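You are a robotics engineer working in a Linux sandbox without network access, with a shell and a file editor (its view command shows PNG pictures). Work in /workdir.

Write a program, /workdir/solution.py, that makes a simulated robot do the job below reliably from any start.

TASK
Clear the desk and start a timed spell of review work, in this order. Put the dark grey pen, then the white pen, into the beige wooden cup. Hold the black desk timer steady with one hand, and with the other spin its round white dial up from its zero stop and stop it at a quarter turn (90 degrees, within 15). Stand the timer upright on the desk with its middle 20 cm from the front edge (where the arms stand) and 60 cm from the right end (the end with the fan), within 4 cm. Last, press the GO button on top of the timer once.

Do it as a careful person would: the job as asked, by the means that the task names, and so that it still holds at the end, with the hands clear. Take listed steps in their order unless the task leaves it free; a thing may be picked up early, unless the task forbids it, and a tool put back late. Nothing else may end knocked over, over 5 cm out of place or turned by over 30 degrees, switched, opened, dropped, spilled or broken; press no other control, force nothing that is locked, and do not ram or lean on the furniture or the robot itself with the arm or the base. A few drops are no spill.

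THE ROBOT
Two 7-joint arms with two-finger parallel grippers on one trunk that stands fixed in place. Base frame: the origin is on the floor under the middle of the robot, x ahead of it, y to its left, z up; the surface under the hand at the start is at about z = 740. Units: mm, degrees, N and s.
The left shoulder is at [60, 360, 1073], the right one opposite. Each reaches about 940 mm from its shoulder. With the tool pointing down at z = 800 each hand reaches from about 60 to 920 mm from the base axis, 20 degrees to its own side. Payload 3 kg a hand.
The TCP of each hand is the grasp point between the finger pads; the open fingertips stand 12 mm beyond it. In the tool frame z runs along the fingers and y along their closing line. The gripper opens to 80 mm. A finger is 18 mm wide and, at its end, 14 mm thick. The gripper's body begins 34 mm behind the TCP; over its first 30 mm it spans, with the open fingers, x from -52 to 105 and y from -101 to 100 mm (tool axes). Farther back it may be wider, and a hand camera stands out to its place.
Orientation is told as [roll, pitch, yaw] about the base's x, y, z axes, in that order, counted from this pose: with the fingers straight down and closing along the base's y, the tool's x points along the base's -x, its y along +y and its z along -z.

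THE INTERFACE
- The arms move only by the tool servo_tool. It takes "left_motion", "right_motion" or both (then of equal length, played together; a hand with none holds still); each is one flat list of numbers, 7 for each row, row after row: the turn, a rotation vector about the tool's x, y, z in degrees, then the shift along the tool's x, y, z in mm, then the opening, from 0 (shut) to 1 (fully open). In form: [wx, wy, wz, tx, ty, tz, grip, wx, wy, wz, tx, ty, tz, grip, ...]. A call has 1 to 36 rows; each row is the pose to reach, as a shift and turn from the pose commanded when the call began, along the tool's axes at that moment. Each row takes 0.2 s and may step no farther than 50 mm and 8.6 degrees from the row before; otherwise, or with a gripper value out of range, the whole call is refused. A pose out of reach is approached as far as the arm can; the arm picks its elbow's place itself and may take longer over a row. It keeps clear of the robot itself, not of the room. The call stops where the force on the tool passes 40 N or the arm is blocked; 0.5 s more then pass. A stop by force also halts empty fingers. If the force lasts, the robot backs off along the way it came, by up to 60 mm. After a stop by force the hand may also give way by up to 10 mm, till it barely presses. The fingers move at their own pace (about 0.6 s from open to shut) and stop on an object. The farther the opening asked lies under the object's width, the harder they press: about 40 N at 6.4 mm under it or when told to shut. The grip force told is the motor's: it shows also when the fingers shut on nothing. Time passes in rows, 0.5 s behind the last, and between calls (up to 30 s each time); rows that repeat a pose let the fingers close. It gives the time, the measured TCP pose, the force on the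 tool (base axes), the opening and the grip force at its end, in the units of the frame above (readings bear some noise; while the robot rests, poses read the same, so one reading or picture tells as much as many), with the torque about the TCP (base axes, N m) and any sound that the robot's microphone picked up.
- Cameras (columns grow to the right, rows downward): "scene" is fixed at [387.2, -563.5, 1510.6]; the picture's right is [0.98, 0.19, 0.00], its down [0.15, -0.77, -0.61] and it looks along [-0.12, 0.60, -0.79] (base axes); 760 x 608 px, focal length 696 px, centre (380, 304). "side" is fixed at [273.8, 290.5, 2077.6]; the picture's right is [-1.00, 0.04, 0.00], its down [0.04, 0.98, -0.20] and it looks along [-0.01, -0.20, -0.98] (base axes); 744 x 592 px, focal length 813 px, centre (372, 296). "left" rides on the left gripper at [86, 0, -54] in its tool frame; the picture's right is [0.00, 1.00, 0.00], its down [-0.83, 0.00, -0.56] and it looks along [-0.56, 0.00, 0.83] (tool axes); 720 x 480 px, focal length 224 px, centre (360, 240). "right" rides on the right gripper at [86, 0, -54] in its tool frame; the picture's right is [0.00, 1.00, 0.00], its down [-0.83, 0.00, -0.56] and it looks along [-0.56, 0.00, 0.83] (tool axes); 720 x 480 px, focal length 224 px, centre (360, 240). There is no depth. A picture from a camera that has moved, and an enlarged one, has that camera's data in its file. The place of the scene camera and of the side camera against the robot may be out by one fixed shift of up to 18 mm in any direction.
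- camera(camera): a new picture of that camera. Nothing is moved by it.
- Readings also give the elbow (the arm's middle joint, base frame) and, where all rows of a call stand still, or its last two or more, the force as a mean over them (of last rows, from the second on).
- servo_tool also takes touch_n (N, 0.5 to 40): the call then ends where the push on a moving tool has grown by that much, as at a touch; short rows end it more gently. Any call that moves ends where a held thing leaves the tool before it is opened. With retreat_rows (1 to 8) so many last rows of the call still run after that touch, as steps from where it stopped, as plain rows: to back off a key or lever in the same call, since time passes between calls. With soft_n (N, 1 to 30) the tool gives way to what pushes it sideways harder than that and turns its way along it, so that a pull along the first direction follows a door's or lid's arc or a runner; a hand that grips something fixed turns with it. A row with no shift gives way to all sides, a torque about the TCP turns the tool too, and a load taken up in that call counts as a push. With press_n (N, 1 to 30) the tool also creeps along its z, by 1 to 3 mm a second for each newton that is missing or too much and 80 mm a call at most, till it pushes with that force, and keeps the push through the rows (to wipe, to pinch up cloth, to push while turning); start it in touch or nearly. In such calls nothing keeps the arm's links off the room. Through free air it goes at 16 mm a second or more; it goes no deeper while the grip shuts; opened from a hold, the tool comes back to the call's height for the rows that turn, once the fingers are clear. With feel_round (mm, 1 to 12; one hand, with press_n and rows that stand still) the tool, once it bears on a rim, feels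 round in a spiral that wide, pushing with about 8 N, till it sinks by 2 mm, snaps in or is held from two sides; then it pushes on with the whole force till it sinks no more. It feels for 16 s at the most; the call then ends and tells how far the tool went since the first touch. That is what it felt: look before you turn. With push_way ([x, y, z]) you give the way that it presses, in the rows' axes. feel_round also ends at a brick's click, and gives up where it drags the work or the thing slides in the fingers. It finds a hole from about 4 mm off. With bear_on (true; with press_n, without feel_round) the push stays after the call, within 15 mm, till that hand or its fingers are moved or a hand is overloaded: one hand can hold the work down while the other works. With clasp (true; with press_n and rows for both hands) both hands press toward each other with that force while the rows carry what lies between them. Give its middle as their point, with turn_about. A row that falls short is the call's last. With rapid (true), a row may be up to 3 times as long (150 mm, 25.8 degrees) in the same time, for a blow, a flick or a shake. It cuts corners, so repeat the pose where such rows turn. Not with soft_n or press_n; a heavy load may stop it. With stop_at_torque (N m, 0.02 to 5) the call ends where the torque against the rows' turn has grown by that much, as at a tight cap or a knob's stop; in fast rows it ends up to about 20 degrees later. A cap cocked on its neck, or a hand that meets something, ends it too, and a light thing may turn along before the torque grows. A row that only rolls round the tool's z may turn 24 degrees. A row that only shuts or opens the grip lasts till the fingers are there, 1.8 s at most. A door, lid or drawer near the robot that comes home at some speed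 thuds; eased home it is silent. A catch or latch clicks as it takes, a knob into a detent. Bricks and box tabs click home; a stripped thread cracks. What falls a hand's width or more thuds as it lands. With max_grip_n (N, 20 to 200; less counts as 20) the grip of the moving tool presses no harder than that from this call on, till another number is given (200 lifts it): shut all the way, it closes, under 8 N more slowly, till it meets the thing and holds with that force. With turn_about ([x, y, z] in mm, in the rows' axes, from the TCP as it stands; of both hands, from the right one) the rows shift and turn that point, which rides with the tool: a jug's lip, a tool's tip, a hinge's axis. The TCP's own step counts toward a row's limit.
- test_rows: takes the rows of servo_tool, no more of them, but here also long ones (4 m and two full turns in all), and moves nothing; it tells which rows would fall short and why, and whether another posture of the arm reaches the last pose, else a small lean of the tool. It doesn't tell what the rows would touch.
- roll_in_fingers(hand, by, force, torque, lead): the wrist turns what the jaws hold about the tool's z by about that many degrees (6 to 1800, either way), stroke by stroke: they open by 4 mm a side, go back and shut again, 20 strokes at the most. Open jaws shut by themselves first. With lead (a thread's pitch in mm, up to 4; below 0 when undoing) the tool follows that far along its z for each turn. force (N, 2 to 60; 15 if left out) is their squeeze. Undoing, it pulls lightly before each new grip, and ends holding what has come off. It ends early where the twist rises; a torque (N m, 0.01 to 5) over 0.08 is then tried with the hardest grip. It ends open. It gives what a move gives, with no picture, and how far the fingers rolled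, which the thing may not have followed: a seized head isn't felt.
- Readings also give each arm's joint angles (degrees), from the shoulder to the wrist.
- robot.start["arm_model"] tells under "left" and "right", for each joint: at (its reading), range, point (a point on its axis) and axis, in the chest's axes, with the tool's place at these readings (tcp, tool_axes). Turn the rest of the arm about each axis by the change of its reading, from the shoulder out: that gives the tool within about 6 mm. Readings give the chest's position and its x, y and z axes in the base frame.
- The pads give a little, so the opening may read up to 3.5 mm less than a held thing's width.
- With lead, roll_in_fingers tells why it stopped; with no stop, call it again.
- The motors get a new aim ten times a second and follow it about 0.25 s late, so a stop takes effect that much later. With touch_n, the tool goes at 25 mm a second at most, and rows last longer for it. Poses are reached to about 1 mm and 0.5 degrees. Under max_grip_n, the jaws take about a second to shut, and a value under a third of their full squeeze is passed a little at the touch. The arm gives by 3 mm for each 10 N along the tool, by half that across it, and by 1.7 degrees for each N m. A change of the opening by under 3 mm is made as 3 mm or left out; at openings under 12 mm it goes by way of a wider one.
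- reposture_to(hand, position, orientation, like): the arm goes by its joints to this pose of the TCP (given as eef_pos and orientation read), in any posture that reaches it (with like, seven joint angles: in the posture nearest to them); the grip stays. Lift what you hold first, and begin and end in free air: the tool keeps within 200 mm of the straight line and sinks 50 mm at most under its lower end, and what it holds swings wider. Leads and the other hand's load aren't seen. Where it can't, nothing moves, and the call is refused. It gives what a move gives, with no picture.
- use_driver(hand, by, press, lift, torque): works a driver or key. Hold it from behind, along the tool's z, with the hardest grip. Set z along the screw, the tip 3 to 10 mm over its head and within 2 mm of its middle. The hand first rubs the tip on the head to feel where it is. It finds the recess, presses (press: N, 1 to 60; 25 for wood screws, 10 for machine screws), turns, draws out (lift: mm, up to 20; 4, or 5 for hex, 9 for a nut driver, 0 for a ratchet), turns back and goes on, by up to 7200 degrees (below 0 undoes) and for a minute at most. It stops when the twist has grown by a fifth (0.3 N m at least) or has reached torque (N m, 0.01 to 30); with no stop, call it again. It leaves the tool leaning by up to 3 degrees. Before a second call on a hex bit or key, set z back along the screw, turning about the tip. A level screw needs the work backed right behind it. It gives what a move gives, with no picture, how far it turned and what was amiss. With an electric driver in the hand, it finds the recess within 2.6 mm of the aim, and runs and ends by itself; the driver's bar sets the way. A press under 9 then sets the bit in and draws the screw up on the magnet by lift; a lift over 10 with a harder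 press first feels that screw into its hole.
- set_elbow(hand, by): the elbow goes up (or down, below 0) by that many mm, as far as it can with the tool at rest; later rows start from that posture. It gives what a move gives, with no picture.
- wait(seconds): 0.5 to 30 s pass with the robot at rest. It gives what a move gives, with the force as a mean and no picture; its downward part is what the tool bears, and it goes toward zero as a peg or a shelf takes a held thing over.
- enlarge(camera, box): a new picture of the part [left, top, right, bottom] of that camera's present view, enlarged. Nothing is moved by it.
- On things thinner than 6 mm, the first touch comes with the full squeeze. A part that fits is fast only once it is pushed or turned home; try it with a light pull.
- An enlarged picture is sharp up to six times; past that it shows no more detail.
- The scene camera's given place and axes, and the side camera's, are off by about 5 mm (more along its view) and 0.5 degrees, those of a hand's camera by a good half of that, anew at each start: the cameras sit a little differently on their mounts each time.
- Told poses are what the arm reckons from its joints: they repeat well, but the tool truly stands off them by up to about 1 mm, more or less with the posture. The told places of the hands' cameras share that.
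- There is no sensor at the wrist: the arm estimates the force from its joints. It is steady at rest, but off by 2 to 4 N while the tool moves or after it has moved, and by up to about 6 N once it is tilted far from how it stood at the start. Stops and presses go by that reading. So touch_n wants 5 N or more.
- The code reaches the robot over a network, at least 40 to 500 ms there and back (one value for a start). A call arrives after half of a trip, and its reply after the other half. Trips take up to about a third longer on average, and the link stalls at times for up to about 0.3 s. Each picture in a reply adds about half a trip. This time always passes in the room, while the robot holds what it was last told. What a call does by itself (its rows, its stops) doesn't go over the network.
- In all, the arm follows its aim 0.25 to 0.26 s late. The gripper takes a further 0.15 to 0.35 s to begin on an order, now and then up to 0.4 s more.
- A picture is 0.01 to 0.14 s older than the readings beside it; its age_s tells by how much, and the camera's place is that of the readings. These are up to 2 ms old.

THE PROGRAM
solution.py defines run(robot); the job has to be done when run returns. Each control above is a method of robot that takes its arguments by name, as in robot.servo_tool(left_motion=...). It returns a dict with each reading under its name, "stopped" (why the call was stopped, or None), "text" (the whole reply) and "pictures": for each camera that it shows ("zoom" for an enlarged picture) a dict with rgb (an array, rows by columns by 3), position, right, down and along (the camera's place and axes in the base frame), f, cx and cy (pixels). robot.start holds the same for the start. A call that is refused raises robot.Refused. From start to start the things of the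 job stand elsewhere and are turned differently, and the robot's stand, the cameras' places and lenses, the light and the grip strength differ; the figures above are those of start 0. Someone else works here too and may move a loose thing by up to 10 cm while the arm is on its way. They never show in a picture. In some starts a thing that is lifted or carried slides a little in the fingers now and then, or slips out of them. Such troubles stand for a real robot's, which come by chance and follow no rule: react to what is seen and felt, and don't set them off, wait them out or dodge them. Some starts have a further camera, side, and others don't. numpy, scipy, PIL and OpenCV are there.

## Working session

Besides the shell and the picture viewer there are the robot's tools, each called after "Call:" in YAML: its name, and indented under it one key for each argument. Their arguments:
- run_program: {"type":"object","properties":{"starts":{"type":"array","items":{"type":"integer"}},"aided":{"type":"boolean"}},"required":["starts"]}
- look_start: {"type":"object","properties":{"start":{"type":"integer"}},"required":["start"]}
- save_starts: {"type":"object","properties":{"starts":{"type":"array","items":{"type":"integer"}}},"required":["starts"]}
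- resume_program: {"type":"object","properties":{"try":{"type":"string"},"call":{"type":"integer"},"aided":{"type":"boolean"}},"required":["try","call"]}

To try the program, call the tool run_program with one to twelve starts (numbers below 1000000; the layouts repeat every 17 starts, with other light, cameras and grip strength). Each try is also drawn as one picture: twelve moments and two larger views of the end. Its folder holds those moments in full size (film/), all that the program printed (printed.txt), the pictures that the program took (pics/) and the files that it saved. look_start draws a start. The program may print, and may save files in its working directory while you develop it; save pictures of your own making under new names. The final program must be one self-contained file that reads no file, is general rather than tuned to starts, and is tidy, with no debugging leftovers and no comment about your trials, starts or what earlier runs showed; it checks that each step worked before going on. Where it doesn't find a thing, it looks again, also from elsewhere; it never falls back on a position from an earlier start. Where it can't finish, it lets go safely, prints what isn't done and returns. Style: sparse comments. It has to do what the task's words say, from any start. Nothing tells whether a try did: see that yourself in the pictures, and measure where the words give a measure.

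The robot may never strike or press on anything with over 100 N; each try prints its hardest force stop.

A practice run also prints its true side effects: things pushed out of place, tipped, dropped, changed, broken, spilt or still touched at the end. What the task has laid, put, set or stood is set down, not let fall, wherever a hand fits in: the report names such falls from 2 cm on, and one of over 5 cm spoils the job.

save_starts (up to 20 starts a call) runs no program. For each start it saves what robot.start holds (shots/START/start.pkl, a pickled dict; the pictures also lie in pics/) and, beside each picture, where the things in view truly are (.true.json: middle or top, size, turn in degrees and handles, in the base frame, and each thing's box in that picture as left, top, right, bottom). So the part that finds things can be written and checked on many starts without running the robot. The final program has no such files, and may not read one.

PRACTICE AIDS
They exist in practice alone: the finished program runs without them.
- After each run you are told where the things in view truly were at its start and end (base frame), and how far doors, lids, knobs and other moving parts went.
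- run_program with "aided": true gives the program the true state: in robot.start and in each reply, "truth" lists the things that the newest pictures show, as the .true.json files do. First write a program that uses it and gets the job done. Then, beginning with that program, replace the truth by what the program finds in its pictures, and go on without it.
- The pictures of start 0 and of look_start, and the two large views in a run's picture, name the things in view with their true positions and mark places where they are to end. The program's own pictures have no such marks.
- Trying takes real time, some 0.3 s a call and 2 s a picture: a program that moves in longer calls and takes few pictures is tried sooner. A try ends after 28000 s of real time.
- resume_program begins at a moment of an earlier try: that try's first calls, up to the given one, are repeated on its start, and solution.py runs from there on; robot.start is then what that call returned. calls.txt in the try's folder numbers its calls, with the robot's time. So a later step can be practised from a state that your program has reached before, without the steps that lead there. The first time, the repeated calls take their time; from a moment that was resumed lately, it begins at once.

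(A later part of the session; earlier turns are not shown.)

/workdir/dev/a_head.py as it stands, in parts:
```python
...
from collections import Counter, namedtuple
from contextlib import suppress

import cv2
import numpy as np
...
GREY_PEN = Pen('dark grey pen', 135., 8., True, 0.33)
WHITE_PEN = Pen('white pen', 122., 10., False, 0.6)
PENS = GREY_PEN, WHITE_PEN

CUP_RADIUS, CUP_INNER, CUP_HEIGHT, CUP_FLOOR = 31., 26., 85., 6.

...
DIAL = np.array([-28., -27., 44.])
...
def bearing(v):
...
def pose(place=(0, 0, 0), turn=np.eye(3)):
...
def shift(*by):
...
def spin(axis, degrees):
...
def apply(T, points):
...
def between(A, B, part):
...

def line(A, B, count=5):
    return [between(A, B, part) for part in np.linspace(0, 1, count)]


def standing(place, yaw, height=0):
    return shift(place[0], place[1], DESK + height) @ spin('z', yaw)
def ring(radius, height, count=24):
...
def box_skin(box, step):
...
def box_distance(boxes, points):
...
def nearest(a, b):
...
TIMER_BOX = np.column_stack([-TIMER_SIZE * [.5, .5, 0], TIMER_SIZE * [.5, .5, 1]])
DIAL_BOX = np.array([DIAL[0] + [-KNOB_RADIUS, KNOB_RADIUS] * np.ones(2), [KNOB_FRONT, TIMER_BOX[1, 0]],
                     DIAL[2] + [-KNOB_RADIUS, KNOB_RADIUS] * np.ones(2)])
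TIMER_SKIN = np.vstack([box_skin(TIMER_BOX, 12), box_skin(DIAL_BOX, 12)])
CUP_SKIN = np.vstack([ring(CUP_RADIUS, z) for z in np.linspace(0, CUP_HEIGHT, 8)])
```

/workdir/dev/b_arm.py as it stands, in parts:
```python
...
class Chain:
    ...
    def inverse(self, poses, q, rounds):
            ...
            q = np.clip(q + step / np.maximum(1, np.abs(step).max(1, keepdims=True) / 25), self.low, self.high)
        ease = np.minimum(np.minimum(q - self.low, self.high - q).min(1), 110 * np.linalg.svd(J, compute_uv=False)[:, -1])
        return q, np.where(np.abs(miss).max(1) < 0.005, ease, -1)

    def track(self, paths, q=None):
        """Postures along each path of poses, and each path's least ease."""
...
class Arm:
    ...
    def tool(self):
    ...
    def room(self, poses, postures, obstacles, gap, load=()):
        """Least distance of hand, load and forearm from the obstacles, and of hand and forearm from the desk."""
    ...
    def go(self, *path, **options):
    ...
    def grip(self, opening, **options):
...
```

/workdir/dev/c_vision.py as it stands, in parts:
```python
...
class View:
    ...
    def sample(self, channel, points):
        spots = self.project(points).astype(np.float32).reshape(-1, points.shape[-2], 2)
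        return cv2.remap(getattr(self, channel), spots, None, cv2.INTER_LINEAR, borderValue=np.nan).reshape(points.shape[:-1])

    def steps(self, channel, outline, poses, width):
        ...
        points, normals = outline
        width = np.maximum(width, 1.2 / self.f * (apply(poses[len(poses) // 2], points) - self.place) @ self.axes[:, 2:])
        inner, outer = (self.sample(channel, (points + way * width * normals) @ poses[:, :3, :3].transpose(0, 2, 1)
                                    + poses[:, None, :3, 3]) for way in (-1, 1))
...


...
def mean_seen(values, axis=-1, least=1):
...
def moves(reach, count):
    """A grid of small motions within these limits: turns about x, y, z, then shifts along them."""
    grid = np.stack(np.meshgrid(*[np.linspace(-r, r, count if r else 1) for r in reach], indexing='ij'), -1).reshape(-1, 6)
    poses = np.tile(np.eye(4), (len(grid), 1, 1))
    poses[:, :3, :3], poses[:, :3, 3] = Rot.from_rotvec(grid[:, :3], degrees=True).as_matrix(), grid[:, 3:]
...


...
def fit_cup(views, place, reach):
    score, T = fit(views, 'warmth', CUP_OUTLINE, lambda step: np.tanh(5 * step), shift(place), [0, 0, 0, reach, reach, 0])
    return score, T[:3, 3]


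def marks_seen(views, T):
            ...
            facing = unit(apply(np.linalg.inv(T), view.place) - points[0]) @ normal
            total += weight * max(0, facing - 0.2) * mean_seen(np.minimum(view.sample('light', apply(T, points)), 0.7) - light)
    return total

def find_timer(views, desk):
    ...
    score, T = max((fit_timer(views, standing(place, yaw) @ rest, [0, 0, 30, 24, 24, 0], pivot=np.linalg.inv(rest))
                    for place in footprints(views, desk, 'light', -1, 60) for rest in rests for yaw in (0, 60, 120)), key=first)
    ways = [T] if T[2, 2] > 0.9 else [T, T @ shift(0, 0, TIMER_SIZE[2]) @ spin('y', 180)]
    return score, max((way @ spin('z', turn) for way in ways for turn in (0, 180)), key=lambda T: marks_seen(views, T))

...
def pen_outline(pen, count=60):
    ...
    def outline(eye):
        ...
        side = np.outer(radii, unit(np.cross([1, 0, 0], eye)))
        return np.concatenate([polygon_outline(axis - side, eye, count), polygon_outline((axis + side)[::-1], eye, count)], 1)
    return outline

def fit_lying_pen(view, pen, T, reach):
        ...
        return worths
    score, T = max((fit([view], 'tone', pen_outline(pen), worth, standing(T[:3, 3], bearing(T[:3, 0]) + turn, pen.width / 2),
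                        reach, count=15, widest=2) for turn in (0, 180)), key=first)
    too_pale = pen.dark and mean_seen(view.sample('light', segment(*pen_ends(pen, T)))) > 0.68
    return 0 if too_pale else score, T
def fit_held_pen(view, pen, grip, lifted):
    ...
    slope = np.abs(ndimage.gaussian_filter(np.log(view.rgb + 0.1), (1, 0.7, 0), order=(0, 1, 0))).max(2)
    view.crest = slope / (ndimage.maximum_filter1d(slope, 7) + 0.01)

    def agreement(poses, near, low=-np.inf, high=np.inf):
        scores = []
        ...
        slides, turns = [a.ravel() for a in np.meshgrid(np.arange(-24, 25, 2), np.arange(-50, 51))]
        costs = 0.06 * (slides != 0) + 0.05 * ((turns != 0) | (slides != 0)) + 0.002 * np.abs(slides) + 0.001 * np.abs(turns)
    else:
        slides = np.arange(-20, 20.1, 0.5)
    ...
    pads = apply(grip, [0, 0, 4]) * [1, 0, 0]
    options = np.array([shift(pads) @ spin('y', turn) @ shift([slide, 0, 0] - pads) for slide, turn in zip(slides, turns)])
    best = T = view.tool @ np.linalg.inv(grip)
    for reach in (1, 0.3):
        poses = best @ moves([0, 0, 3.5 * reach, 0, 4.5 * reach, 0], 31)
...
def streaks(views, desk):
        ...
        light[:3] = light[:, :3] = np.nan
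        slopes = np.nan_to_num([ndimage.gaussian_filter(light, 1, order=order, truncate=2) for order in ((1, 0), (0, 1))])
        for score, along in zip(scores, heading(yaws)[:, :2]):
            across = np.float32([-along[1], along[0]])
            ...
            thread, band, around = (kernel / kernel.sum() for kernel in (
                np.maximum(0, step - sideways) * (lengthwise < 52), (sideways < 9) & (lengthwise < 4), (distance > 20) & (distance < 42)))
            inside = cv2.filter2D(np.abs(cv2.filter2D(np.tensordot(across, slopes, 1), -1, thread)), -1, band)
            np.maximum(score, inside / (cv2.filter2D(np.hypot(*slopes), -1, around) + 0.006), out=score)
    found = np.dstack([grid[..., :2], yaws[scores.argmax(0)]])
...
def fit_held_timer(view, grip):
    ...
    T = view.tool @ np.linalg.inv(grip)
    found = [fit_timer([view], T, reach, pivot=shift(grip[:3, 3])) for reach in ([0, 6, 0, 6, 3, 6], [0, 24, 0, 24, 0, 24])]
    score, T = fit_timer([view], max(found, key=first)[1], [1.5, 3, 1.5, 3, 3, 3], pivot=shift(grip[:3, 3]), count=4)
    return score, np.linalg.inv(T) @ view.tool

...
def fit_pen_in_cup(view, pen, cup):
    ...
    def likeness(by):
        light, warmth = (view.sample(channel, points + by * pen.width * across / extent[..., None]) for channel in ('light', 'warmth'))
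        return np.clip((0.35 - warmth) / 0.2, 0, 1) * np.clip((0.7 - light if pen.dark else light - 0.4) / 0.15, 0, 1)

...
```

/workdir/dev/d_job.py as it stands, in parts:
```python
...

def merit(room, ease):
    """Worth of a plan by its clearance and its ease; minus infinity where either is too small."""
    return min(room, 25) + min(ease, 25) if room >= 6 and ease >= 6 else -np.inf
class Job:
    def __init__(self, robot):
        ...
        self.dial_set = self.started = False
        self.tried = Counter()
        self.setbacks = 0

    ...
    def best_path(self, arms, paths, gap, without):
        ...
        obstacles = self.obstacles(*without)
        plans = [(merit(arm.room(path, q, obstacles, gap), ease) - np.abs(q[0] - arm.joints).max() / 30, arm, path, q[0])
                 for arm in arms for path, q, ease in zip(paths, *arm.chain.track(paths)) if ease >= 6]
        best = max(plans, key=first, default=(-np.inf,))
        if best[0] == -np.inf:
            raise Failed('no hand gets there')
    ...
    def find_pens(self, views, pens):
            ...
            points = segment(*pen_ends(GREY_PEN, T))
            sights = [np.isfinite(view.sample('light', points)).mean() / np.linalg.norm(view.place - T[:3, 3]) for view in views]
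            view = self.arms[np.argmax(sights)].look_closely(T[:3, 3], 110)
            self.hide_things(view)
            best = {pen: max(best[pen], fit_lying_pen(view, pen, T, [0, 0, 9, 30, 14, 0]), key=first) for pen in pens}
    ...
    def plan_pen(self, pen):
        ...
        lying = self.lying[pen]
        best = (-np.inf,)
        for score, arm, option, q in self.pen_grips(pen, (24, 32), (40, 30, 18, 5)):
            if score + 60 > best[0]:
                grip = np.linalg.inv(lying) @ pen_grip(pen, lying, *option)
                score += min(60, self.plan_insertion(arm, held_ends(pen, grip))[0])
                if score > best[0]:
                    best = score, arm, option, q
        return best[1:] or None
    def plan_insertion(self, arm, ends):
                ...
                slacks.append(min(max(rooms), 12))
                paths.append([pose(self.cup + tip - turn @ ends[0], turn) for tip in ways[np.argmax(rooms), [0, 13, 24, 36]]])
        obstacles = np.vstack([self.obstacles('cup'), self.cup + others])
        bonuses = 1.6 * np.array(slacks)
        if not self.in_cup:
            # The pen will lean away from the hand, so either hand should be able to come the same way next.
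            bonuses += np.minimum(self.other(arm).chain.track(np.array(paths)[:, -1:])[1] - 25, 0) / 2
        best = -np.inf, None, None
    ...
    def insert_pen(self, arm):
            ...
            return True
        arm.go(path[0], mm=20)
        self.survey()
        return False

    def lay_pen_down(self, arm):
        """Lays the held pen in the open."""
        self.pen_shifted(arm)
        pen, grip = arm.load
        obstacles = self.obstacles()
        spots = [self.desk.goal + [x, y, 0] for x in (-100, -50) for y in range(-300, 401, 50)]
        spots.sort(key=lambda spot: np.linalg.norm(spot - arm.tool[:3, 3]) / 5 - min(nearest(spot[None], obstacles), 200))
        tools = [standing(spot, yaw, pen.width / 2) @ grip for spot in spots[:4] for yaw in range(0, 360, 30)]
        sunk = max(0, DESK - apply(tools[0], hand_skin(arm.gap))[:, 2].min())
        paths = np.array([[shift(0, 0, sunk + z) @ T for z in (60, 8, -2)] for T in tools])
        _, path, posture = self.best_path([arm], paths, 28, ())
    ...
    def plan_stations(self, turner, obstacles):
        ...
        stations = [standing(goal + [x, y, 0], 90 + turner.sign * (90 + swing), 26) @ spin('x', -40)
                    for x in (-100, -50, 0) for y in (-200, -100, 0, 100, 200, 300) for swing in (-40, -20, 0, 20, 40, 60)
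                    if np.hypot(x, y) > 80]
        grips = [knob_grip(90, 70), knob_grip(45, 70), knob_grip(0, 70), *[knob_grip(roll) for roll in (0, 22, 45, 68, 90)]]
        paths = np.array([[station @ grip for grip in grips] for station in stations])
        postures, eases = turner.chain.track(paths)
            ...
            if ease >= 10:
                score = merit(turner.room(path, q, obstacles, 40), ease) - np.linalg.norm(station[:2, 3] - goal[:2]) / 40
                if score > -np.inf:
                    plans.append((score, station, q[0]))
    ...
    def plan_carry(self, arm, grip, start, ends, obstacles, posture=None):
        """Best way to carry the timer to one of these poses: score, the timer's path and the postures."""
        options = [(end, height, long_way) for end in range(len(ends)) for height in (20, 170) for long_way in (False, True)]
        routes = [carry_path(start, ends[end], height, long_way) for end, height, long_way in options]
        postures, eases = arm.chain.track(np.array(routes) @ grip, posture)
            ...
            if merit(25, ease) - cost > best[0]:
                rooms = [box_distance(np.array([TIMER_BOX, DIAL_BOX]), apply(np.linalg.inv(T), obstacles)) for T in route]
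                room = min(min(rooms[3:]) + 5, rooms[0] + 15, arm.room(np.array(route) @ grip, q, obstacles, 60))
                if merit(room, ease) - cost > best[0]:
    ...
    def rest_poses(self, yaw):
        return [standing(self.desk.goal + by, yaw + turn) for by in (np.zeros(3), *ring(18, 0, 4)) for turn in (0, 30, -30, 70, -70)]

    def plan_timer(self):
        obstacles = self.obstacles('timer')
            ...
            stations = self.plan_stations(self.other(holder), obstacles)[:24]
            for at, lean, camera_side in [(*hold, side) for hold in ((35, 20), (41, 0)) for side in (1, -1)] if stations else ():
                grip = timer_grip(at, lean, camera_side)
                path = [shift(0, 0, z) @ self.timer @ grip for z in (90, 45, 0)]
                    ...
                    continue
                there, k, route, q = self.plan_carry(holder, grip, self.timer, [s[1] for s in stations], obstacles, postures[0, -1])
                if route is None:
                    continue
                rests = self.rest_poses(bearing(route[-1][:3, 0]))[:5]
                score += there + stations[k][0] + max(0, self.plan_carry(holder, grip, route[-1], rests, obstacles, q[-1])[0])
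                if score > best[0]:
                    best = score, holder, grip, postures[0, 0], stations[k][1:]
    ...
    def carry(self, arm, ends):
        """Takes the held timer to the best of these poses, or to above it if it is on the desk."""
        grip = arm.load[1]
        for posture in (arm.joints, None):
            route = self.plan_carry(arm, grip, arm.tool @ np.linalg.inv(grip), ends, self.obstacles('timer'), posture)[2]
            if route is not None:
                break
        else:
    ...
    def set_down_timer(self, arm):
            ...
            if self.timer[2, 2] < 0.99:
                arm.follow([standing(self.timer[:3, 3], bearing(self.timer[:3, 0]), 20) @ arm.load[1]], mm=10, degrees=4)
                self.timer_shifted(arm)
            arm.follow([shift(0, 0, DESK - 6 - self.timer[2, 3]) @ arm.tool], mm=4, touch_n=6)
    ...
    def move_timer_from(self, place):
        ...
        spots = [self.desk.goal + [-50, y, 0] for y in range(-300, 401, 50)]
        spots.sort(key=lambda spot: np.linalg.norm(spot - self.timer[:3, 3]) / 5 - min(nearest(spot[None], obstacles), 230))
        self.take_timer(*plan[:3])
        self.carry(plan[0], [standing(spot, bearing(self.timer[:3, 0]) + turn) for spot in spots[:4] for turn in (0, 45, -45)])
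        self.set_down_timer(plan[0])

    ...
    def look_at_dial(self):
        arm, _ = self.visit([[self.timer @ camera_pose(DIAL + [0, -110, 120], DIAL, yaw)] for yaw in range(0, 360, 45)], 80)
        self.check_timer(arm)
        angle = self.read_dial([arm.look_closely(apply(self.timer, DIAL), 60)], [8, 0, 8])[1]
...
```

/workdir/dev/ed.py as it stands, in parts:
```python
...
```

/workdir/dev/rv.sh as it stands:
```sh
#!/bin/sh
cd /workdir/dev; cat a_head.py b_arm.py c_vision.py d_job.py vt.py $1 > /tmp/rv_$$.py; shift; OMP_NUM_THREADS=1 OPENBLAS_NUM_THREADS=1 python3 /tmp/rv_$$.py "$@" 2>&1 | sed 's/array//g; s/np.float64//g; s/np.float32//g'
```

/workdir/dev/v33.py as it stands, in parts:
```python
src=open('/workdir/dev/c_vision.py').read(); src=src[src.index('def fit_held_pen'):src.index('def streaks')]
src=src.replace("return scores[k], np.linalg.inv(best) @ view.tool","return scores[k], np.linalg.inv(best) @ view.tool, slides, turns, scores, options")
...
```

```bash
cd /workdir/dev; cat > e7.py <<'EOF'
from ed import *
s=open('c_vision.py').read()
s=sub(s,"""    view.crest = slope / (ndimage.maximum_filter1d(slope, 7) + 0.01)
""","""    view.crest = slope / (ndimage.maximum_filter1d(slope, 7) + 0.01)
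    pen = pen._replace(length=pen.length + BLUR)
""")
open('c_vision.py','w').write(s)
s=open('a_head.py').read()
s=sub(s,"PENS = GREY_PEN, WHITE_PEN\n","PENS = GREY_PEN, WHITE_PEN\nBLUR = 1.5  # by which a pen seen nearly end-on looks longer\n")
open('a_head.py','w').write(s)
s=open('d_job.py').read()
s=sub(s,"""        self.tried = Counter()
""","""        self.tried, self.blocked_ways = Counter(), []
""")
s=sub(s,"""        bonuses = 1.6 * np.array(slacks)
""","""        bonuses = 1.6 * np.array(slacks)
        for way in self.blocked_ways:
            bonuses -= 12 * (np.array(paths)[:, 0, :3, 2] @ way > 0.9)
""")
s=sub(s,"""        arm.go(path[0], mm=20)
        self.survey()
""","""        self.blocked_ways.append(arm.tool[:3, 2])
        arm.go(path[0], mm=20)
        self.survey()
""")
s=sub(s,"""        self.survey()
        if pen in self.lying:
            plan = self.plan_pen(pen)
""","""        self.survey()
        self.blocked_ways = []
        if pen in self.lying:
            plan = self.plan_pen(pen)
""")
open('d_job.py','w').write(s)
EOF
python3 e7.py; awk 'length>120{print FILENAME":"FNR": "length}' a_head.py b_arm.py c_vision.py d_job.py; cat build.sh; cat z_log.py | head -80
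```

```text
b_arm.py:53: 122
c_vision.py:32: 126
c_vision.py:37: 121
c_vision.py:71: 123
c_vision.py:168: 122
c_vision.py:178: 127
c_vision.py:186: 128
c_vision.py:217: 126
c_vision.py:227: 125
c_vision.py:250: 125
c_vision.py:255: 123
c_vision.py:278: 122
c_vision.py:284: 138
c_vision.py:294: 124
c_vision.py:325: 135
d_job.py:130: 121
d_job.py:156: 129
d_job.py:237: 126
d_job.py:329: 122
d_job.py:402: 122
d_job.py:404: 124
d_job.py:410: 121
d_job.py:417: 125
d_job.py:424: 122
d_job.py:431: 133
d_job.py:438: 129
d_job.py:445: 132
d_job.py:449: 126
d_job.py:476: 121
d_job.py:508: 121
d_job.py:524: 124
d_job.py:526: 127
d_job.py:579: 124
#!/bin/sh
# build.sh part... -> ../solution.py
cd /workdir/dev; : > ../solution.py
for p in "$@"; do cat $p >> ../solution.py; printf '\n\n' >> ../solution.py; done
import pickle, time
np.set_printoptions(precision=1, suppress=True, linewidth=200)
KNOWN = {}; COUNT = [0]; JOB = []
LOG = open('log.txt', 'w')
def log(*a): print(JOB[0].readings['clock'] if JOB else '', *a, file=LOG, flush=True)
def true_timer():
    t = KNOWN['desk timer']; c = np.array(t['centre'])
    z = -unit(KNOWN['timer start button']['axis']); y = unit(KNOWN['timer dial']['axis'])
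    return pose(c - z * 41.7, frame(z, np.cross(y, z)))
def truth(f):
    try: return f()
    except KeyError: return ''
def terr(T): return truth(lambda: np.concatenate(difference(true_timer(), T)))
def perr(pen, T): return truth(lambda: np.r_[(T[:3, 3] - KNOWN['pen%d' % pen.length]['centre']) @ T[:3, :3], (bearing(T[:3, 0]) - KNOWN['pen%d' % pen.length]['yaw'] + 90) % 180 - 90])
def cerr(c): return truth(lambda: (c - KNOWN['wooden pen cup']['centre'])[:2])
class Spy:
    def __init__(self, robot): self.r = robot; self.start = robot.start; self.Refused = robot.Refused
    def __getattr__(self, name):
        def call(**k):
            o = getattr(self.r, name)(**k)
            if name in ('camera', 'enlarge'):
                for t in o.get('truth', []): KNOWN[t['name'] + (str(int(t['size'][0])) if t['name'] == 'pen' else '')] = t
                import sys
                fr = sys._getframe(2)
                while fr.f_code.co_name.startswith('<'): fr = fr.f_back
                arm = [a for a in JOB[0].arms if a.side == k['camera']][0]
                d = dict(o['pictures'][arm.side if name == 'camera' else 'zoom'])
                d.update(truth=dict(KNOWN), tool=arm.tool, gap=arm.gap, side=arm.side, joints=[a.joints for a in JOB[0].arms], tools=[a.tool for a in JOB[0].arms], clutter=JOB[0].clutter, load=None if arm.load is None else (str(arm.load[0]), arm.load[1]), timer=JOB[0].timer, cup=JOB[0].cup, white=arm.white, error=arm.camera_error)
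                COUNT[0] += 1; pickle.dump(d, open('q%03d_%s.pkl' % (COUNT[0], fr.f_code.co_name), 'wb'))
            elif o.get('stopped') and ('touch_n' not in k or 'changed by as' not in o['stopped']):
                log('STOP', name, o['stopped'][:70], k.get('touch_n'), [np.array(o[a + '_eef_pos']) for a in ('left', 'right') if a + '_motion' in k])
            if o.get('heard'): log('HEARD', o['heard'], k.get('touch_n'))
            return o
        return call
def watch(name, show):
    f = globals()[name]
    def g(*a, **k):
        r = f(*a, **k); s = show(r, *a, **k)
        if s is not None: log('q%d' % COUNT[0], name, *s)
        return r
    globals()[name] = g
import sys
def caller(): return sys._getframe(3).f_code.co_name
watch('camera_error', lambda r, *a: [r])
watch('find_desk', lambda r, *a: [r and (r.front, r.end)])
watch('find_timer', lambda r, *a: ['%.2f' % r[0], r[1][:3, 3], round(bearing(r[1][:3, 0])), 'up %.1f' % r[1][2, 2], terr(r[1])])
watch('find_cup', lambda r, *a: ['%.2f' % r[0], r[1][:2], cerr(r[1])])
watch('find_clutter', lambda r, *a: [len(r)])
watch('fit_lying_pen', lambda r, v, pen, *a: [pen.length, '%.2f' % r[0], r[1][:2, 3], round(bearing(r[1][:3, 0])), perr(pen, r[1]) if r[0] > 0.25 else ''])
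watch('fit_held_pen', lambda r, v, pen, was, lifted: ['%.2f' % r[0], held_ends(pen, r[1])[0] - held_ends(pen, was)[0], truth(lambda: np.linalg.inv(r[1])[:3, 3] - apply(np.linalg.inv(v.tool), KNOWN['pen%d' % pen.length]['centre']))])
watch('fit_cup', lambda r, v, was, reach: None if reach > 15 else ['%.2f' % r[0], (r[1] - was)[:2], cerr(r[1])])
watch('fit_timer', lambda r, v, was, reach, **k: None if k else ['%.2f' % r[0], np.array(apart(r[1], was)), terr(r[1])])
watch('fit_held_timer', lambda r, v, was: ['%.2f' % r[0], np.array(apart(r[1], was)), terr(v.tool @ np.linalg.inv(r[1]))])
watch('fit_dial', lambda r, v, was, reach: ['%.2f' % r[0], difference(was, r[1])[1], terr(r[1])])
watch('dial_angle', lambda r, *a: [r, truth(lambda: KNOWN['timer dial']['now'])])
watch('fit_pen_in_cup', lambda r, v, pen, cup: ['%.2f' % r[0], r[1].round().tolist()])
def trace(name):
    f = getattr(Job, name)
    def g(job, *a, **k):
        log('>', name, *[x.side if isinstance(x, Arm) else x.name if isinstance(x, Pen) else x[1:] if isinstance(x, tuple) else '' for x in a])
        try: return f(job, *a, **k)
        except (Failed, job.robot.Refused) as e:
            if not hasattr(e, 'told'): e.told = log('TROUBLE', name, e, [x.tool[:3, 3] for x in job.arms], [x.gap for x in job.arms], [x.joints.round() for x in job.arms])
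            raise
    setattr(Job, name, g)
for n in ('put_in_cup', 'take_pen', 'insert_pen', 'lay_pen_down', 'free_pen', 'look_into_cup', 'tend_timer', 'take_timer', 'carry', 'turn_dial', 'set_down_timer', 'look_at_dial', 'press_go', 'let_go', 'reposture', 'move_timer_from'): trace(n)
_init = Job.__init__
def init(job, robot): _init(job, Spy(robot)); JOB.append(job)
Job.__init__ = init

_follow = Arm.follow
def follow(arm, path, **k):
    r = _follow(arm, path, **k)
    fr = sys._getframe(1)
    if fr.f_code.co_name == 'go': fr = fr.f_back
    if r: log('SHORT', fr.f_code.co_name, arm.side, r[:48], 'touch', k.get('touch_n'), 'mm', k.get('mm'), 'left %.1f' % apart(arm.tool, path[-1])[0], np.array(arm.readings[arm.side + '_force']), arm.joints.round())
    other = JOB[0].other(arm)
    gap = nearest(JOB[0].body(arm), JOB[0].body(other))
    if gap < 60 and fr.f_code.co_name not in ('turn_dial',): log('NEAR', fr.f_code.co_name, round(gap))
    if arm.elbow(arm.joints)[2] < 1150: log('ELBOW', fr.f_code.co_name, arm.side, arm.elbow(arm.joints).round(), arm.joints.round())
```

```bash
cd /workdir; cat sumlog.py | head -50; grep -h TROUBLE runs/0[12]*/log.txt | sed 's/^[0-9.]* //; s/\[.*//' | sort | uniq -c | sort -rn; grep -H 'fit_held_timer' runs/0[12]*/log.txt | awk '{print}' | sed 's/\[ */[/g' | awk '{d=$5; gsub(/\[/,"",d); if (d+0>5) print}' | cut -c1-150
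```

```text
import sys,re,glob,numpy as np
S={}
for run in sys.argv[1:]:
    L=open(run+'/log.txt').read().replace('array','').splitlines()
    for k,l in enumerate(L):
        w=l.split()
        if len(w)<2: continue
        if w[1] in('TROUBLE','STOP','HEARD') or w[1]=='>' and w[2] in('reposture','free_pen','move_timer_from'):
            if w[1]=='TROUBLE' and 'slipped' not in l and 'no longer' not in l: print(run[5:],'   ',re.sub(' +',' ',L[k-1])[:110])
            print(run[5:],re.sub(' +',' ',l)[:120]); continue
        if w[1][0]=='q' and re.match(r'-?\d\.\d\d$',w[3]): S.setdefault(w[2],[]).append((float(w[3]),run[5:],w[1]))
        if w[1][0]=='q' and w[2]=='fit_lying_pen': S.setdefault('pen'+w[3],[]).append((float(w[4]),run[5:],w[1]))
        if w[1][0]=='q' and w[2]=='dial_angle' and len(w)>4 and w[3]!='None': S.setdefault('dialerr',[]).append((-abs(round((float(w[3])-float(w[4])+180)%360-180,1)),run[5:],w[1]))
for k,v in S.items():
    v.sort()
    if k.startswith('pen'): print(k,[a for a,_,_ in v if 0.2<a<0.7])
    else: print(k,len(v),'med',v[len(v)//2][0],'low',' '.join('%s(%s %s)'%(a,b[9:],c) for a,b,c in v[:3]))
     18 TROUBLE lay_pen_down the pen is no longer in the fingers 
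     12 TROUBLE take_pen it slipped out of the fingers 
      7 TROUBLE tend_timer it found no way there; nothing moved 
      6 TROUBLE insert_pen it slipped out of the fingers 
      4 TROUBLE take_pen the white pen is not where it was 
      4 TROUBLE put_in_cup the left arm did not get through: the arm fell short 
      3 TROUBLE put_in_cup the pen does not go in 
      3 TROUBLE put_in_cup it found no way there; nothing moved 
      2 TROUBLE take_timer the timer is not where it was 
      2 TROUBLE take_pen the dark grey pen is not where it was 
      2 TROUBLE put_in_cup the desk's edges are not seen 
      2 TROUBLE put_in_cup pen moved 
      2 TROUBLE put_in_cup it slipped out of the fingers 
      2 TROUBLE press_go the timer is not where it was 
      2 TROUBLE look_at_dial the timer is not where it was 
      1 TROUBLE tend_timer timer moved 
      1 TROUBLE take_pen the hand met something above the pen 
      1 TROUBLE move_timer_from the pen cannot be taken where it lies 
      1 TROUBLE look_into_cup the white pen is not in the cup 
      1 TROUBLE insert_pen the left arm was stopped: stopped in row 8 (right hand): the force on the tool passed its limit at 49 N (the readings are from after the stop) (hand on the other arm); the commanded pose is now the measured one 
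      1 TROUBLE carry there is no way to carry the timer 
      1 TROUBLE carry the left arm did not get through: the arm fell short 
runs/014_start0/log.txt:650.7 q145 fit_held_timer 0.81 [15.5  0.6] [0.3  0.1 -0.3 -2.   1.3  0.4]
runs/015_start2/log.txt:156.3 q36 fit_held_timer 0.63 [19.9  1.2] [-0.1 -0.2  0.1  1.4 -1.7  1.4]
runs/015_start2/log.txt:197.9 q46 fit_held_timer 0.66 [17.9  0.7] [-0.2 -0.6 -0.1  1.1 -1.6  1.8]
runs/021_start103/log.txt:192.5 q39 fit_held_timer 0.62 [6.8 9. ] [-3.  -10.    2.9   9.   -1.1   9.4]
runs/021_start103/log.txt:198.8 q41 fit_held_timer 0.85 [17.8  5.7] [1.  -0.3  0.2 -1.5  1.5  0.5]
runs/021_start13/log.txt:289.0 q62 fit_held_timer 0.69 [17.6  1.1] [-0.7 -0.2 -0.1 -0.6 -0.5 -0.1]
runs/021_start13/log.txt:375.5 q79 fit_held_timer 0.62 [13.3  6.6] [1.8 -5.9 -1.4  6.4  1.2  5.7]
runs/021_start13/log.txt:381.6 q81 fit_held_timer 0.87 [8.6 4.6] [0.6 -0.1  0.5 -1.2  0.8  0.5]
runs/024_start111/log.txt:218.6 q39 fit_held_timer 0.69 [5.3 1. ] [-1.2 -0.1  0.4 -3.2 -0.4  0.6]
runs/024_start111/log.txt:222.8 q40 fit_held_timer 0.62 [6.1 1.3] [1.2 -0.2  0.  -3.4  1.7  0.3]
```

```bash
cd /workdir/dev; cp b_arm.py old_b_arm2.py; cp c_vision.py old_c_vision2.py; cp d_job.py old_d_job4.py; cat > e8.py <<'EOF'
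from ed import *
def edit(name,*pairs):
    s=open(name).read()
    for a,b in pairs: s=sub(s,a,b)
    open(name,'w').write(s)
edit('b_arm.py',
("""        ease = np.minimum(np.minimum(q - self.low, self.high - q).min(1), 110 * np.linalg.svd(J, compute_uv=False)[:, -1])
""","""        to_limit = np.minimum(q - self.low, self.high - q).min(1)
        ease = np.minimum(to_limit, 110 * np.linalg.svd(J, compute_uv=False)[:, -1])
"""))
edit('c_vision.py',
("""        return cv2.remap(getattr(self, channel), spots, None, cv2.INTER_LINEAR, borderValue=np.nan).reshape(points.shape[:-1])
""","""        values = cv2.remap(getattr(self, channel), spots, None, cv2.INTER_LINEAR, borderValue=np.nan)
        return values.reshape(points.shape[:-1])
"""),
("""        width = np.maximum(width, 1.2 / self.f * (apply(poses[len(poses) // 2], points) - self.place) @ self.axes[:, 2:])
""","""        pixel = (apply(poses[len(poses) // 2], points) - self.place) @ self.axes[:, 2:] / self.f
        width = np.maximum(width, 1.2 * pixel)
"""),
("""    grid = np.stack(np.meshgrid(*[np.linspace(-r, r, count if r else 1) for r in reach], indexing='ij'), -1).reshape(-1, 6)
""","""    ticks = [np.linspace(-r, r, count if r else 1) for r in reach]
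    grid = np.stack(np.meshgrid(*ticks, indexing='ij'), -1).reshape(-1, 6)
"""),
("""    score, T = fit(views, 'warmth', CUP_OUTLINE, lambda step: np.tanh(5 * step), shift(place), [0, 0, 0, reach, reach, 0])
""","""    score, T = fit(views, 'warmth', CUP_OUTLINE, lambda step: np.tanh(5 * step), shift(place),
                   [0, 0, 0, reach, reach, 0])
"""),
("""            total += weight * max(0, facing - 0.2) * mean_seen(np.minimum(view.sample('light', apply(T, points)), 0.7) - light)
""","""            lighter = np.minimum(view.sample('light', apply(T, points)), 0.7) - light
            total += weight * max(0, facing - 0.2) * mean_seen(lighter)
"""),
("""                    for place in footprints(views, desk, 'light', -1, 60) for rest in rests for yaw in (0, 60, 120)), key=first)
""","""                    for place in footprints(views, desk, 'light', -1, 60) for rest in rests for yaw in (0, 60, 120)),
                   key=first)
"""),
("""        return np.concatenate([polygon_outline(axis - side, eye, count), polygon_outline((axis + side)[::-1], eye, count)], 1)
""","""        return np.concatenate([polygon_outline(edge, eye, count) for edge in (axis - side, (axis + side)[::-1])], 1)
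"""),
("""    score, T = max((fit([view], 'tone', pen_outline(pen), worth, standing(T[:3, 3], bearing(T[:3, 0]) + turn, pen.width / 2),
                        reach, count=15, widest=2) for turn in (0, 180)), key=first)
""","""    ways = [standing(T[:3, 3], bearing(T[:3, 0]) + turn, pen.width / 2) for turn in (0, 180)]
    score, T = max((fit([view], 'tone', pen_outline(pen), worth, way, reach, count=15, widest=2) for way in ways),
                   key=first)
"""),
("""        costs = 0.06 * (slides != 0) + 0.05 * ((turns != 0) | (slides != 0)) + 0.002 * np.abs(slides) + 0.001 * np.abs(turns)
""","""        costs = np.select([slides != 0, turns != 0], [0.11, 0.05]) + 0.002 * np.abs(slides) + 0.001 * np.abs(turns)
"""),
("""    options = np.array([shift(pads) @ spin('y', turn) @ shift([slide, 0, 0] - pads) for slide, turn in zip(slides, turns)])
""","""    options = np.array([shift(pads) @ spin('y', turn) @ shift([slide, 0, 0] - pads)
                        for slide, turn in zip(slides, turns)])
"""),
("""        slopes = np.nan_to_num([ndimage.gaussian_filter(light, 1, order=order, truncate=2) for order in ((1, 0), (0, 1))])
""","""        slopes = np.nan_to_num([ndimage.gaussian_filter(light, 1, order, truncate=2) for order in ((1, 0), (0, 1))])
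"""),
("""                np.maximum(0, step - sideways) * (lengthwise < 52), (sideways < 9) & (lengthwise < 4), (distance > 20) & (distance < 42)))
""","""                np.maximum(0, step - sideways) * (lengthwise < 52), (sideways < 9) & (lengthwise < 4),
                (distance > 20) & (distance < 42)))
"""),
("""    found = [fit_timer([view], T, reach, pivot=shift(grip[:3, 3])) for reach in ([0, 6, 0, 6, 3, 6], [0, 24, 0, 24, 0, 24])]
    score, T = fit_timer([view], max(found, key=first)[1], [1.5, 3, 1.5, 3, 3, 3], pivot=shift(grip[:3, 3]), count=4)
""","""    pads = shift(grip[:3, 3])
    found = [fit_timer([view], T, reach, pivot=pads) for reach in ([0, 6, 0, 6, 3, 6], [0, 24, 0, 24, 0, 24])]
    score, T = fit_timer([view], max(found, key=first)[1], [1.5, 3, 1.5, 3, 3, 3], pivot=pads, count=4)
"""),
("""        light, warmth = (view.sample(channel, points + by * pen.width * across / extent[..., None]) for channel in ('light', 'warmth'))
""","""        beside = points + by * pen.width * across / extent[..., None]
        light, warmth = view.sample('light', beside), view.sample('warmth', beside)
"""))
edit('d_job.py',
("""        plans = [(merit(arm.room(path, q, obstacles, gap), ease) - np.abs(q[0] - arm.joints).max() / 30, arm, path, q[0])
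                 for arm in arms for path, q, ease in zip(paths, *arm.chain.track(paths)) if ease >= 6]
        best = max(plans, key=first, default=(-np.inf,))
""","""        best = (-np.inf,)
        for arm in arms:
            for path, q, ease in zip(paths, *arm.chain.track(paths)):
                if ease >= 6:
                    score = merit(arm.room(path, q, obstacles, gap), ease) - np.abs(q[0] - arm.joints).max() / 30
                    best = max(best, (score, arm, path, q[0]), key=first)
"""),
("""            sights = [np.isfinite(view.sample('light', points)).mean() / np.linalg.norm(view.place - T[:3, 3]) for view in views]
""","""            sights = [np.isfinite(view.sample('light', points)).mean() / np.linalg.norm(view.place - T[:3, 3])
                      for view in views]
"""),
("""                paths.append([pose(self.cup + tip - turn @ ends[0], turn) for tip in ways[np.argmax(rooms), [0, 13, 24, 36]]])
""","""                tips = ways[np.argmax(rooms), [0, 13, 24, 36]]
                paths.append([pose(self.cup + tip - turn @ ends[0], turn) for tip in tips])
"""),
("""        spots.sort(key=lambda spot: np.linalg.norm(spot - arm.tool[:3, 3]) / 5 - min(nearest(spot[None], obstacles), 200))
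        tools = [standing(spot, yaw, pen.width / 2) @ grip for spot in spots[:4] for yaw in range(0, 360, 30)]
""","""        tools = [standing(spot, yaw, pen.width / 2) @ grip
                 for spot in open_spots(spots, arm.tool[:3, 3], self.obstacles(), 200) for yaw in range(0, 360, 30)]
"""),
("""        pen, grip = arm.load
        obstacles = self.obstacles()
""","""        pen, grip = arm.load
"""),
("""def merit(room, ease):
""",'''def open_spots(spots, near, obstacles, enough):
    """The four of these spots that best keep off the obstacles without being far away."""
    def cost(spot):
        return np.linalg.norm(spot - near) / 5 - min(nearest(spot[None], obstacles), enough)
    return sorted(spots, key=cost)[:4]


def merit(room, ease):
'''),
("""        spots.sort(key=lambda spot: np.linalg.norm(spot - self.timer[:3, 3]) / 5 - min(nearest(spot[None], obstacles), 230))
        self.take_timer(*plan[:3])
        self.carry(plan[0], [standing(spot, bearing(self.timer[:3, 0]) + turn) for spot in spots[:4] for turn in (0, 45, -45)])
""","""        spots = open_spots(spots, self.timer[:3, 3], obstacles, 230)
        self.take_timer(*plan[:3])
        yaw = bearing(self.timer[:3, 0])
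        self.carry(plan[0], [standing(spot, yaw + turn) for spot in spots for turn in (0, 45, -45)])
"""),
("""                    for x in (-100, -50, 0) for y in (-200, -100, 0, 100, 200, 300) for swing in (-40, -20, 0, 20, 40, 60)
""","""                    for x in (-100, -50, 0) for y in range(-200, 301, 100) for swing in range(-40, 61, 20)
"""),
("""        grips = [knob_grip(90, 70), knob_grip(45, 70), knob_grip(0, 70), *[knob_grip(roll) for roll in (0, 22, 45, 68, 90)]]
""","""        grips = [knob_grip(roll, 70) for roll in (90, 45, 0)] + [knob_grip(roll) for roll in (0, 22, 45, 68, 90)]
"""),
("""                score = merit(turner.room(path, q, obstacles, 40), ease) - np.linalg.norm(station[:2, 3] - goal[:2]) / 40
""","""                detour = np.linalg.norm(station[:2, 3] - goal[:2])
                score = merit(turner.room(path, q, obstacles, 40), ease) - detour / 40
"""),
("""        options = [(end, height, long_way) for end in range(len(ends)) for height in (20, 170) for long_way in (False, True)]
""","""        options = list(product(range(len(ends)), (20, 170), (False, True)))
"""),
("""                rooms = [box_distance(np.array([TIMER_BOX, DIAL_BOX]), apply(np.linalg.inv(T), obstacles)) for T in route]
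""","""                rooms = [box_distance(TIMER_BOXES, apply(np.linalg.inv(T), obstacles)) for T in route]
"""),
("""        return [standing(self.desk.goal + by, yaw + turn) for by in (np.zeros(3), *ring(18, 0, 4)) for turn in (0, 30, -30, 70, -70)]
""","""        return [standing(self.desk.goal + by, yaw + turn)
                for by in (np.zeros(3), *ring(18, 0, 4)) for turn in (0, 30, -30, 70, -70)]
"""),
("""            for at, lean, camera_side in [(*hold, side) for hold in ((35, 20), (41, 0)) for side in (1, -1)] if stations else ():
""","""            if not stations:
                continue
            ends = [station for _, station, _ in stations]
            for (at, lean), camera_side in product([(35, 20), (41, 0)], (1, -1)):
"""),
("""                there, k, route, q = self.plan_carry(holder, grip, self.timer, [s[1] for s in stations], obstacles, postures[0, -1])
""","""                there, k, route, q = self.plan_carry(holder, grip, self.timer, ends, obstacles, postures[0, -1])
"""),
("""                score += there + stations[k][0] + max(0, self.plan_carry(holder, grip, route[-1], rests, obstacles, q[-1])[0])
""","""                back = self.plan_carry(holder, grip, route[-1], rests, obstacles, q[-1])[0]
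                score += there + stations[k][0] + max(0, back)
"""),
("""        grip = arm.load[1]
        for posture in (arm.joints, None):
            route = self.plan_carry(arm, grip, arm.tool @ np.linalg.inv(grip), ends, self.obstacles('timer'), posture)[2]
""","""        grip = arm.load[1]
        start = arm.tool @ np.linalg.inv(grip)
        for posture in (arm.joints, None):
            route = self.plan_carry(arm, grip, start, ends, self.obstacles('timer'), posture)[2]
"""),
("""                arm.follow([standing(self.timer[:3, 3], bearing(self.timer[:3, 0]), 20) @ arm.load[1]], mm=10, degrees=4)
""","""                upright = standing(self.timer[:3, 3], bearing(self.timer[:3, 0]), 20)
                arm.follow([upright @ arm.load[1]], mm=10, degrees=4)
"""),
("""        arm, _ = self.visit([[self.timer @ camera_pose(DIAL + [0, -110, 120], DIAL, yaw)] for yaw in range(0, 360, 45)], 80)
""","""        poses = [[self.timer @ camera_pose(DIAL + [0, -110, 120], DIAL, yaw)] for yaw in range(0, 360, 45)]
        arm, _ = self.visit(poses, 80)
"""))
edit('a_head.py',
("from contextlib import suppress\n","from contextlib import suppress\nfrom itertools import product\n"),
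("TIMER_SKIN = np.vstack([box_skin(TIMER_BOX, 12), box_skin(DIAL_BOX, 12)])\n","TIMER_BOXES = np.array([TIMER_BOX, DIAL_BOX])\nTIMER_SKIN = np.vstack([box_skin(box, 12) for box in TIMER_BOXES])\n"))
EOF
python3 e8.py; awk 'length>120{print FILENAME":"FNR": "length}' a_head.py b_arm.py c_vision.py d_job.py
cat > names.py <<'EOF'
import ast,sys,builtins,re
src=open(sys.argv[1]).read(); t=ast.parse(src)
loads={n.id for n in ast.walk(t) if isinstance(n,ast.Name) and isinstance(n.ctx,ast.Load)}|{n.attr for n in ast.walk(t) if isinstance(n,ast.Attribute) and isinstance(n.ctx,ast.Load)}
defs=set()
for n in ast.walk(t):
    if isinstance(n,(ast.FunctionDef,ast.ClassDef)): defs.add(n.name)
    elif isinstance(n,ast.Name) and isinstance(n.ctx,ast.Store): defs.add(n.id)
    elif isinstance(n,ast.Attribute) and isinstance(n.ctx,ast.Store): defs.add(n.attr)
    elif isinstance(n,ast.alias): defs.add(n.asname or n.name)
    elif isinstance(n,ast.arg): defs.add(n.arg)
    elif isinstance(n,ast.ExceptHandler) and n.name: defs.add(n.name)
print('unused',sorted(defs-loads))
print('undefined',sorted({n.id for n in ast.walk(t) if isinstance(n,ast.Name)}-defs-set(dir(builtins))))
import symtable
def walk(tab,top):
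    for s in tab.get_symbols():
        if tab.get_type()=='function':
            if s.is_global() and s.get_name() not in top and not hasattr(builtins,s.get_name()): print('global?',tab.get_name(),s.get_name())
            def used(tb,name): return any(x.get_name()==name and x.is_referenced() for x in tb.get_symbols()) or any(used(c,name) for c in tb.get_children())
            if s.is_local() and s.get_name() not in('_','self','.0') and not used(tab,s.get_name()): print('unused local',tab.get_name(),s.get_name())
    for c in tab.get_children(): walk(c,top)
tab=symtable.symtable(src,'x','exec'); walk(tab,{s.get_name() for s in tab.get_symbols() if s.is_assigned() or s.is_imported() or s.is_namespace()})
EOF
cat > final.sh <<'EOF'
#!/bin/sh
cd /workdir/dev; sh build.sh a_head.py b_arm.py c_vision.py d_job.py
python3 -c "s=open('../solution.py').read().rstrip()+'\n'; open('../solution.py','w').write(s)"; python3 names.py ../solution.py; wc -l ../solution.py
EOF
sh final.sh; sh build.sh a_head.py b_arm.py c_vision.py d_job.py z_log.py
```

```text
unused ['_', '__init__', 'crest', 'foreign', 'line', 'run', 'whole']
undefined []
unused local line A
unused local line B
unused local box_skin step
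unused local hand_skin step
unused local send start
unused local follow mm
unused local follow degrees
unused local polygon_outline marks
unused local moves count
unused local fit channel
unused local fit outline
unused local fit widest
unused local find_edge points
unused local peaks places
unused local footprints views
unused local footprints channel
unused local footprints sign
unused local footprints z
unused local rounded_box ball
unused local fit_held_pen pads
unused local dial_angle T
unused local dial_angle spokes
unused local carry_path height
unused local travel floor
unused local find_pens points
unused local pen_grips ends
unused local pen_grips leans
unused local pen_grips option
unused local plan_insertion turn
unused local lay_pen_down sunk
unused local lay_pen_down T
unused local view_of_cup aside
unused local plan_stations grips
unused local plan_carry start
unused local rest_poses yaw
unused local move_timer_from yaw
unused local press_go yaw
unused local press_go side
1371 ../solution.py
```

```bash
cd /workdir/dev; python3 - <<'EOF'
from ed import *
s=open('a_head.py').read()
s=sub(s,"""def line(A, B, count=5):
    return [between(A, B, part) for part in np.linspace(0, 1, count)]


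""","")
open('a_head.py','w').write(s)
EOF
grep -n 'line(' z_log.py | grep -v outline; sed -i '/^import symtable/,$d' names.py; sh final.sh; sh build.sh a_head.py b_arm.py c_vision.py d_job.py z_log.py
```

```text
unused ['_', '__init__', 'crest', 'foreign', 'run', 'whole']
undefined []
1367 ../solution.py
```

Call:
run_program:
  starts: [116]
  aided: true

```text
start 116: the program ran to its end; ended at 250 s after 125 calls; force stops 0; side effects: none; picture: runs/025_start116/film.png
truly, at the start (base frame, mm): pen middle [460.0, 408.0, 744.0], turned 172.0 degrees; wooden pen cup middle [281.0, -118.0, 782.0], turned -47.0 degrees; pen middle [376.0, 4.0, 745.0], turned -28.0 degrees; desk timer middle [439.0, 232.0, 782.0], turned -64.0 degrees; timer dial middle [401.0, 245.0, 784.0], turned to 0.0 degrees (shut 0.0, open 300.0); desk front strip top [370.0, 300.0, 740.0], turned -90.0 degrees; timer start button middle [452.0, 205.0, 823.0], slid to -0.0 (shut 0.0, open 2.0); booklet middle [643.0, 432.0, 747.0], its own corners [[639.0, 306.0, 743.0], [646.0, 310.0, 745.0], [534.0, 488.0, 740.0], [528.0, 484.0, 740.0]], 52% lying open; note sheet middle [652.0, 419.0, 749.0], its own corners [[635.0, 311.0, 743.0], [752.0, 376.0, 752.0], [669.0, 527.0, 752.0], [552.0, 461.0, 741.0]], 100% lying open
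truly, at the end (base frame, mm): pen middle [269.0, -121.0, 807.0], turned -12.0 degrees; wooden pen cup middle [281.0, -118.0, 782.0], turned -47.0 degrees; pen middle [277.0, -111.0, 799.0], turned 171.0 degrees; desk timer middle [440.0, -1.0, 782.0], turned 20.0 degrees; timer dial middle [423.0, -37.0, 784.0], turned to 88.8 degrees (shut 0.0, open 300.0); desk front strip top [370.0, 300.0, 740.0], turned -90.0 degrees; timer start button middle [468.0, 9.0, 823.0], slid to -0.0 (shut 0.0, open 2.0); rubber stamp middle [620.0, -330.0, 779.0], turned -85.0 degrees
truly, parts that move: timer dial turns from 0 (shut) to 300 (open) degrees: 0 at the start, 0 to 88.9 on the way, 88.8 at the end; timer start button slides from 0 (shut) to 2 (open) mm: -0 at the start, -0 to 1.3 on the way, -0 at the end; down arrow key slides from 0 (shut) to 1 (open) mm: -0 at the start, -0 to -0 on the way, -0 at the end; right arrow key slides from 0 (shut) to 1 (open) mm: -0 at the start, -0 to -0 on the way, -0 at the end; up arrow key slides from 0 (shut) to 1 (open) mm: -0 at the start, -0 to -0 on the way, -0 at the end; right shift key slides from 0 (shut) to 1 (open) mm: -0 at the start, -0 to -0 on the way, -0 at the end; quote key slides from 0 (shut) to 1 (open) mm: -0 at the start, -0 to -0 on the way, -0 at the end; control key slides from 0 (shut) to 1 (open) mm: -0 at the start, -0 to -0 on the way, -0 at the end
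Done.
```

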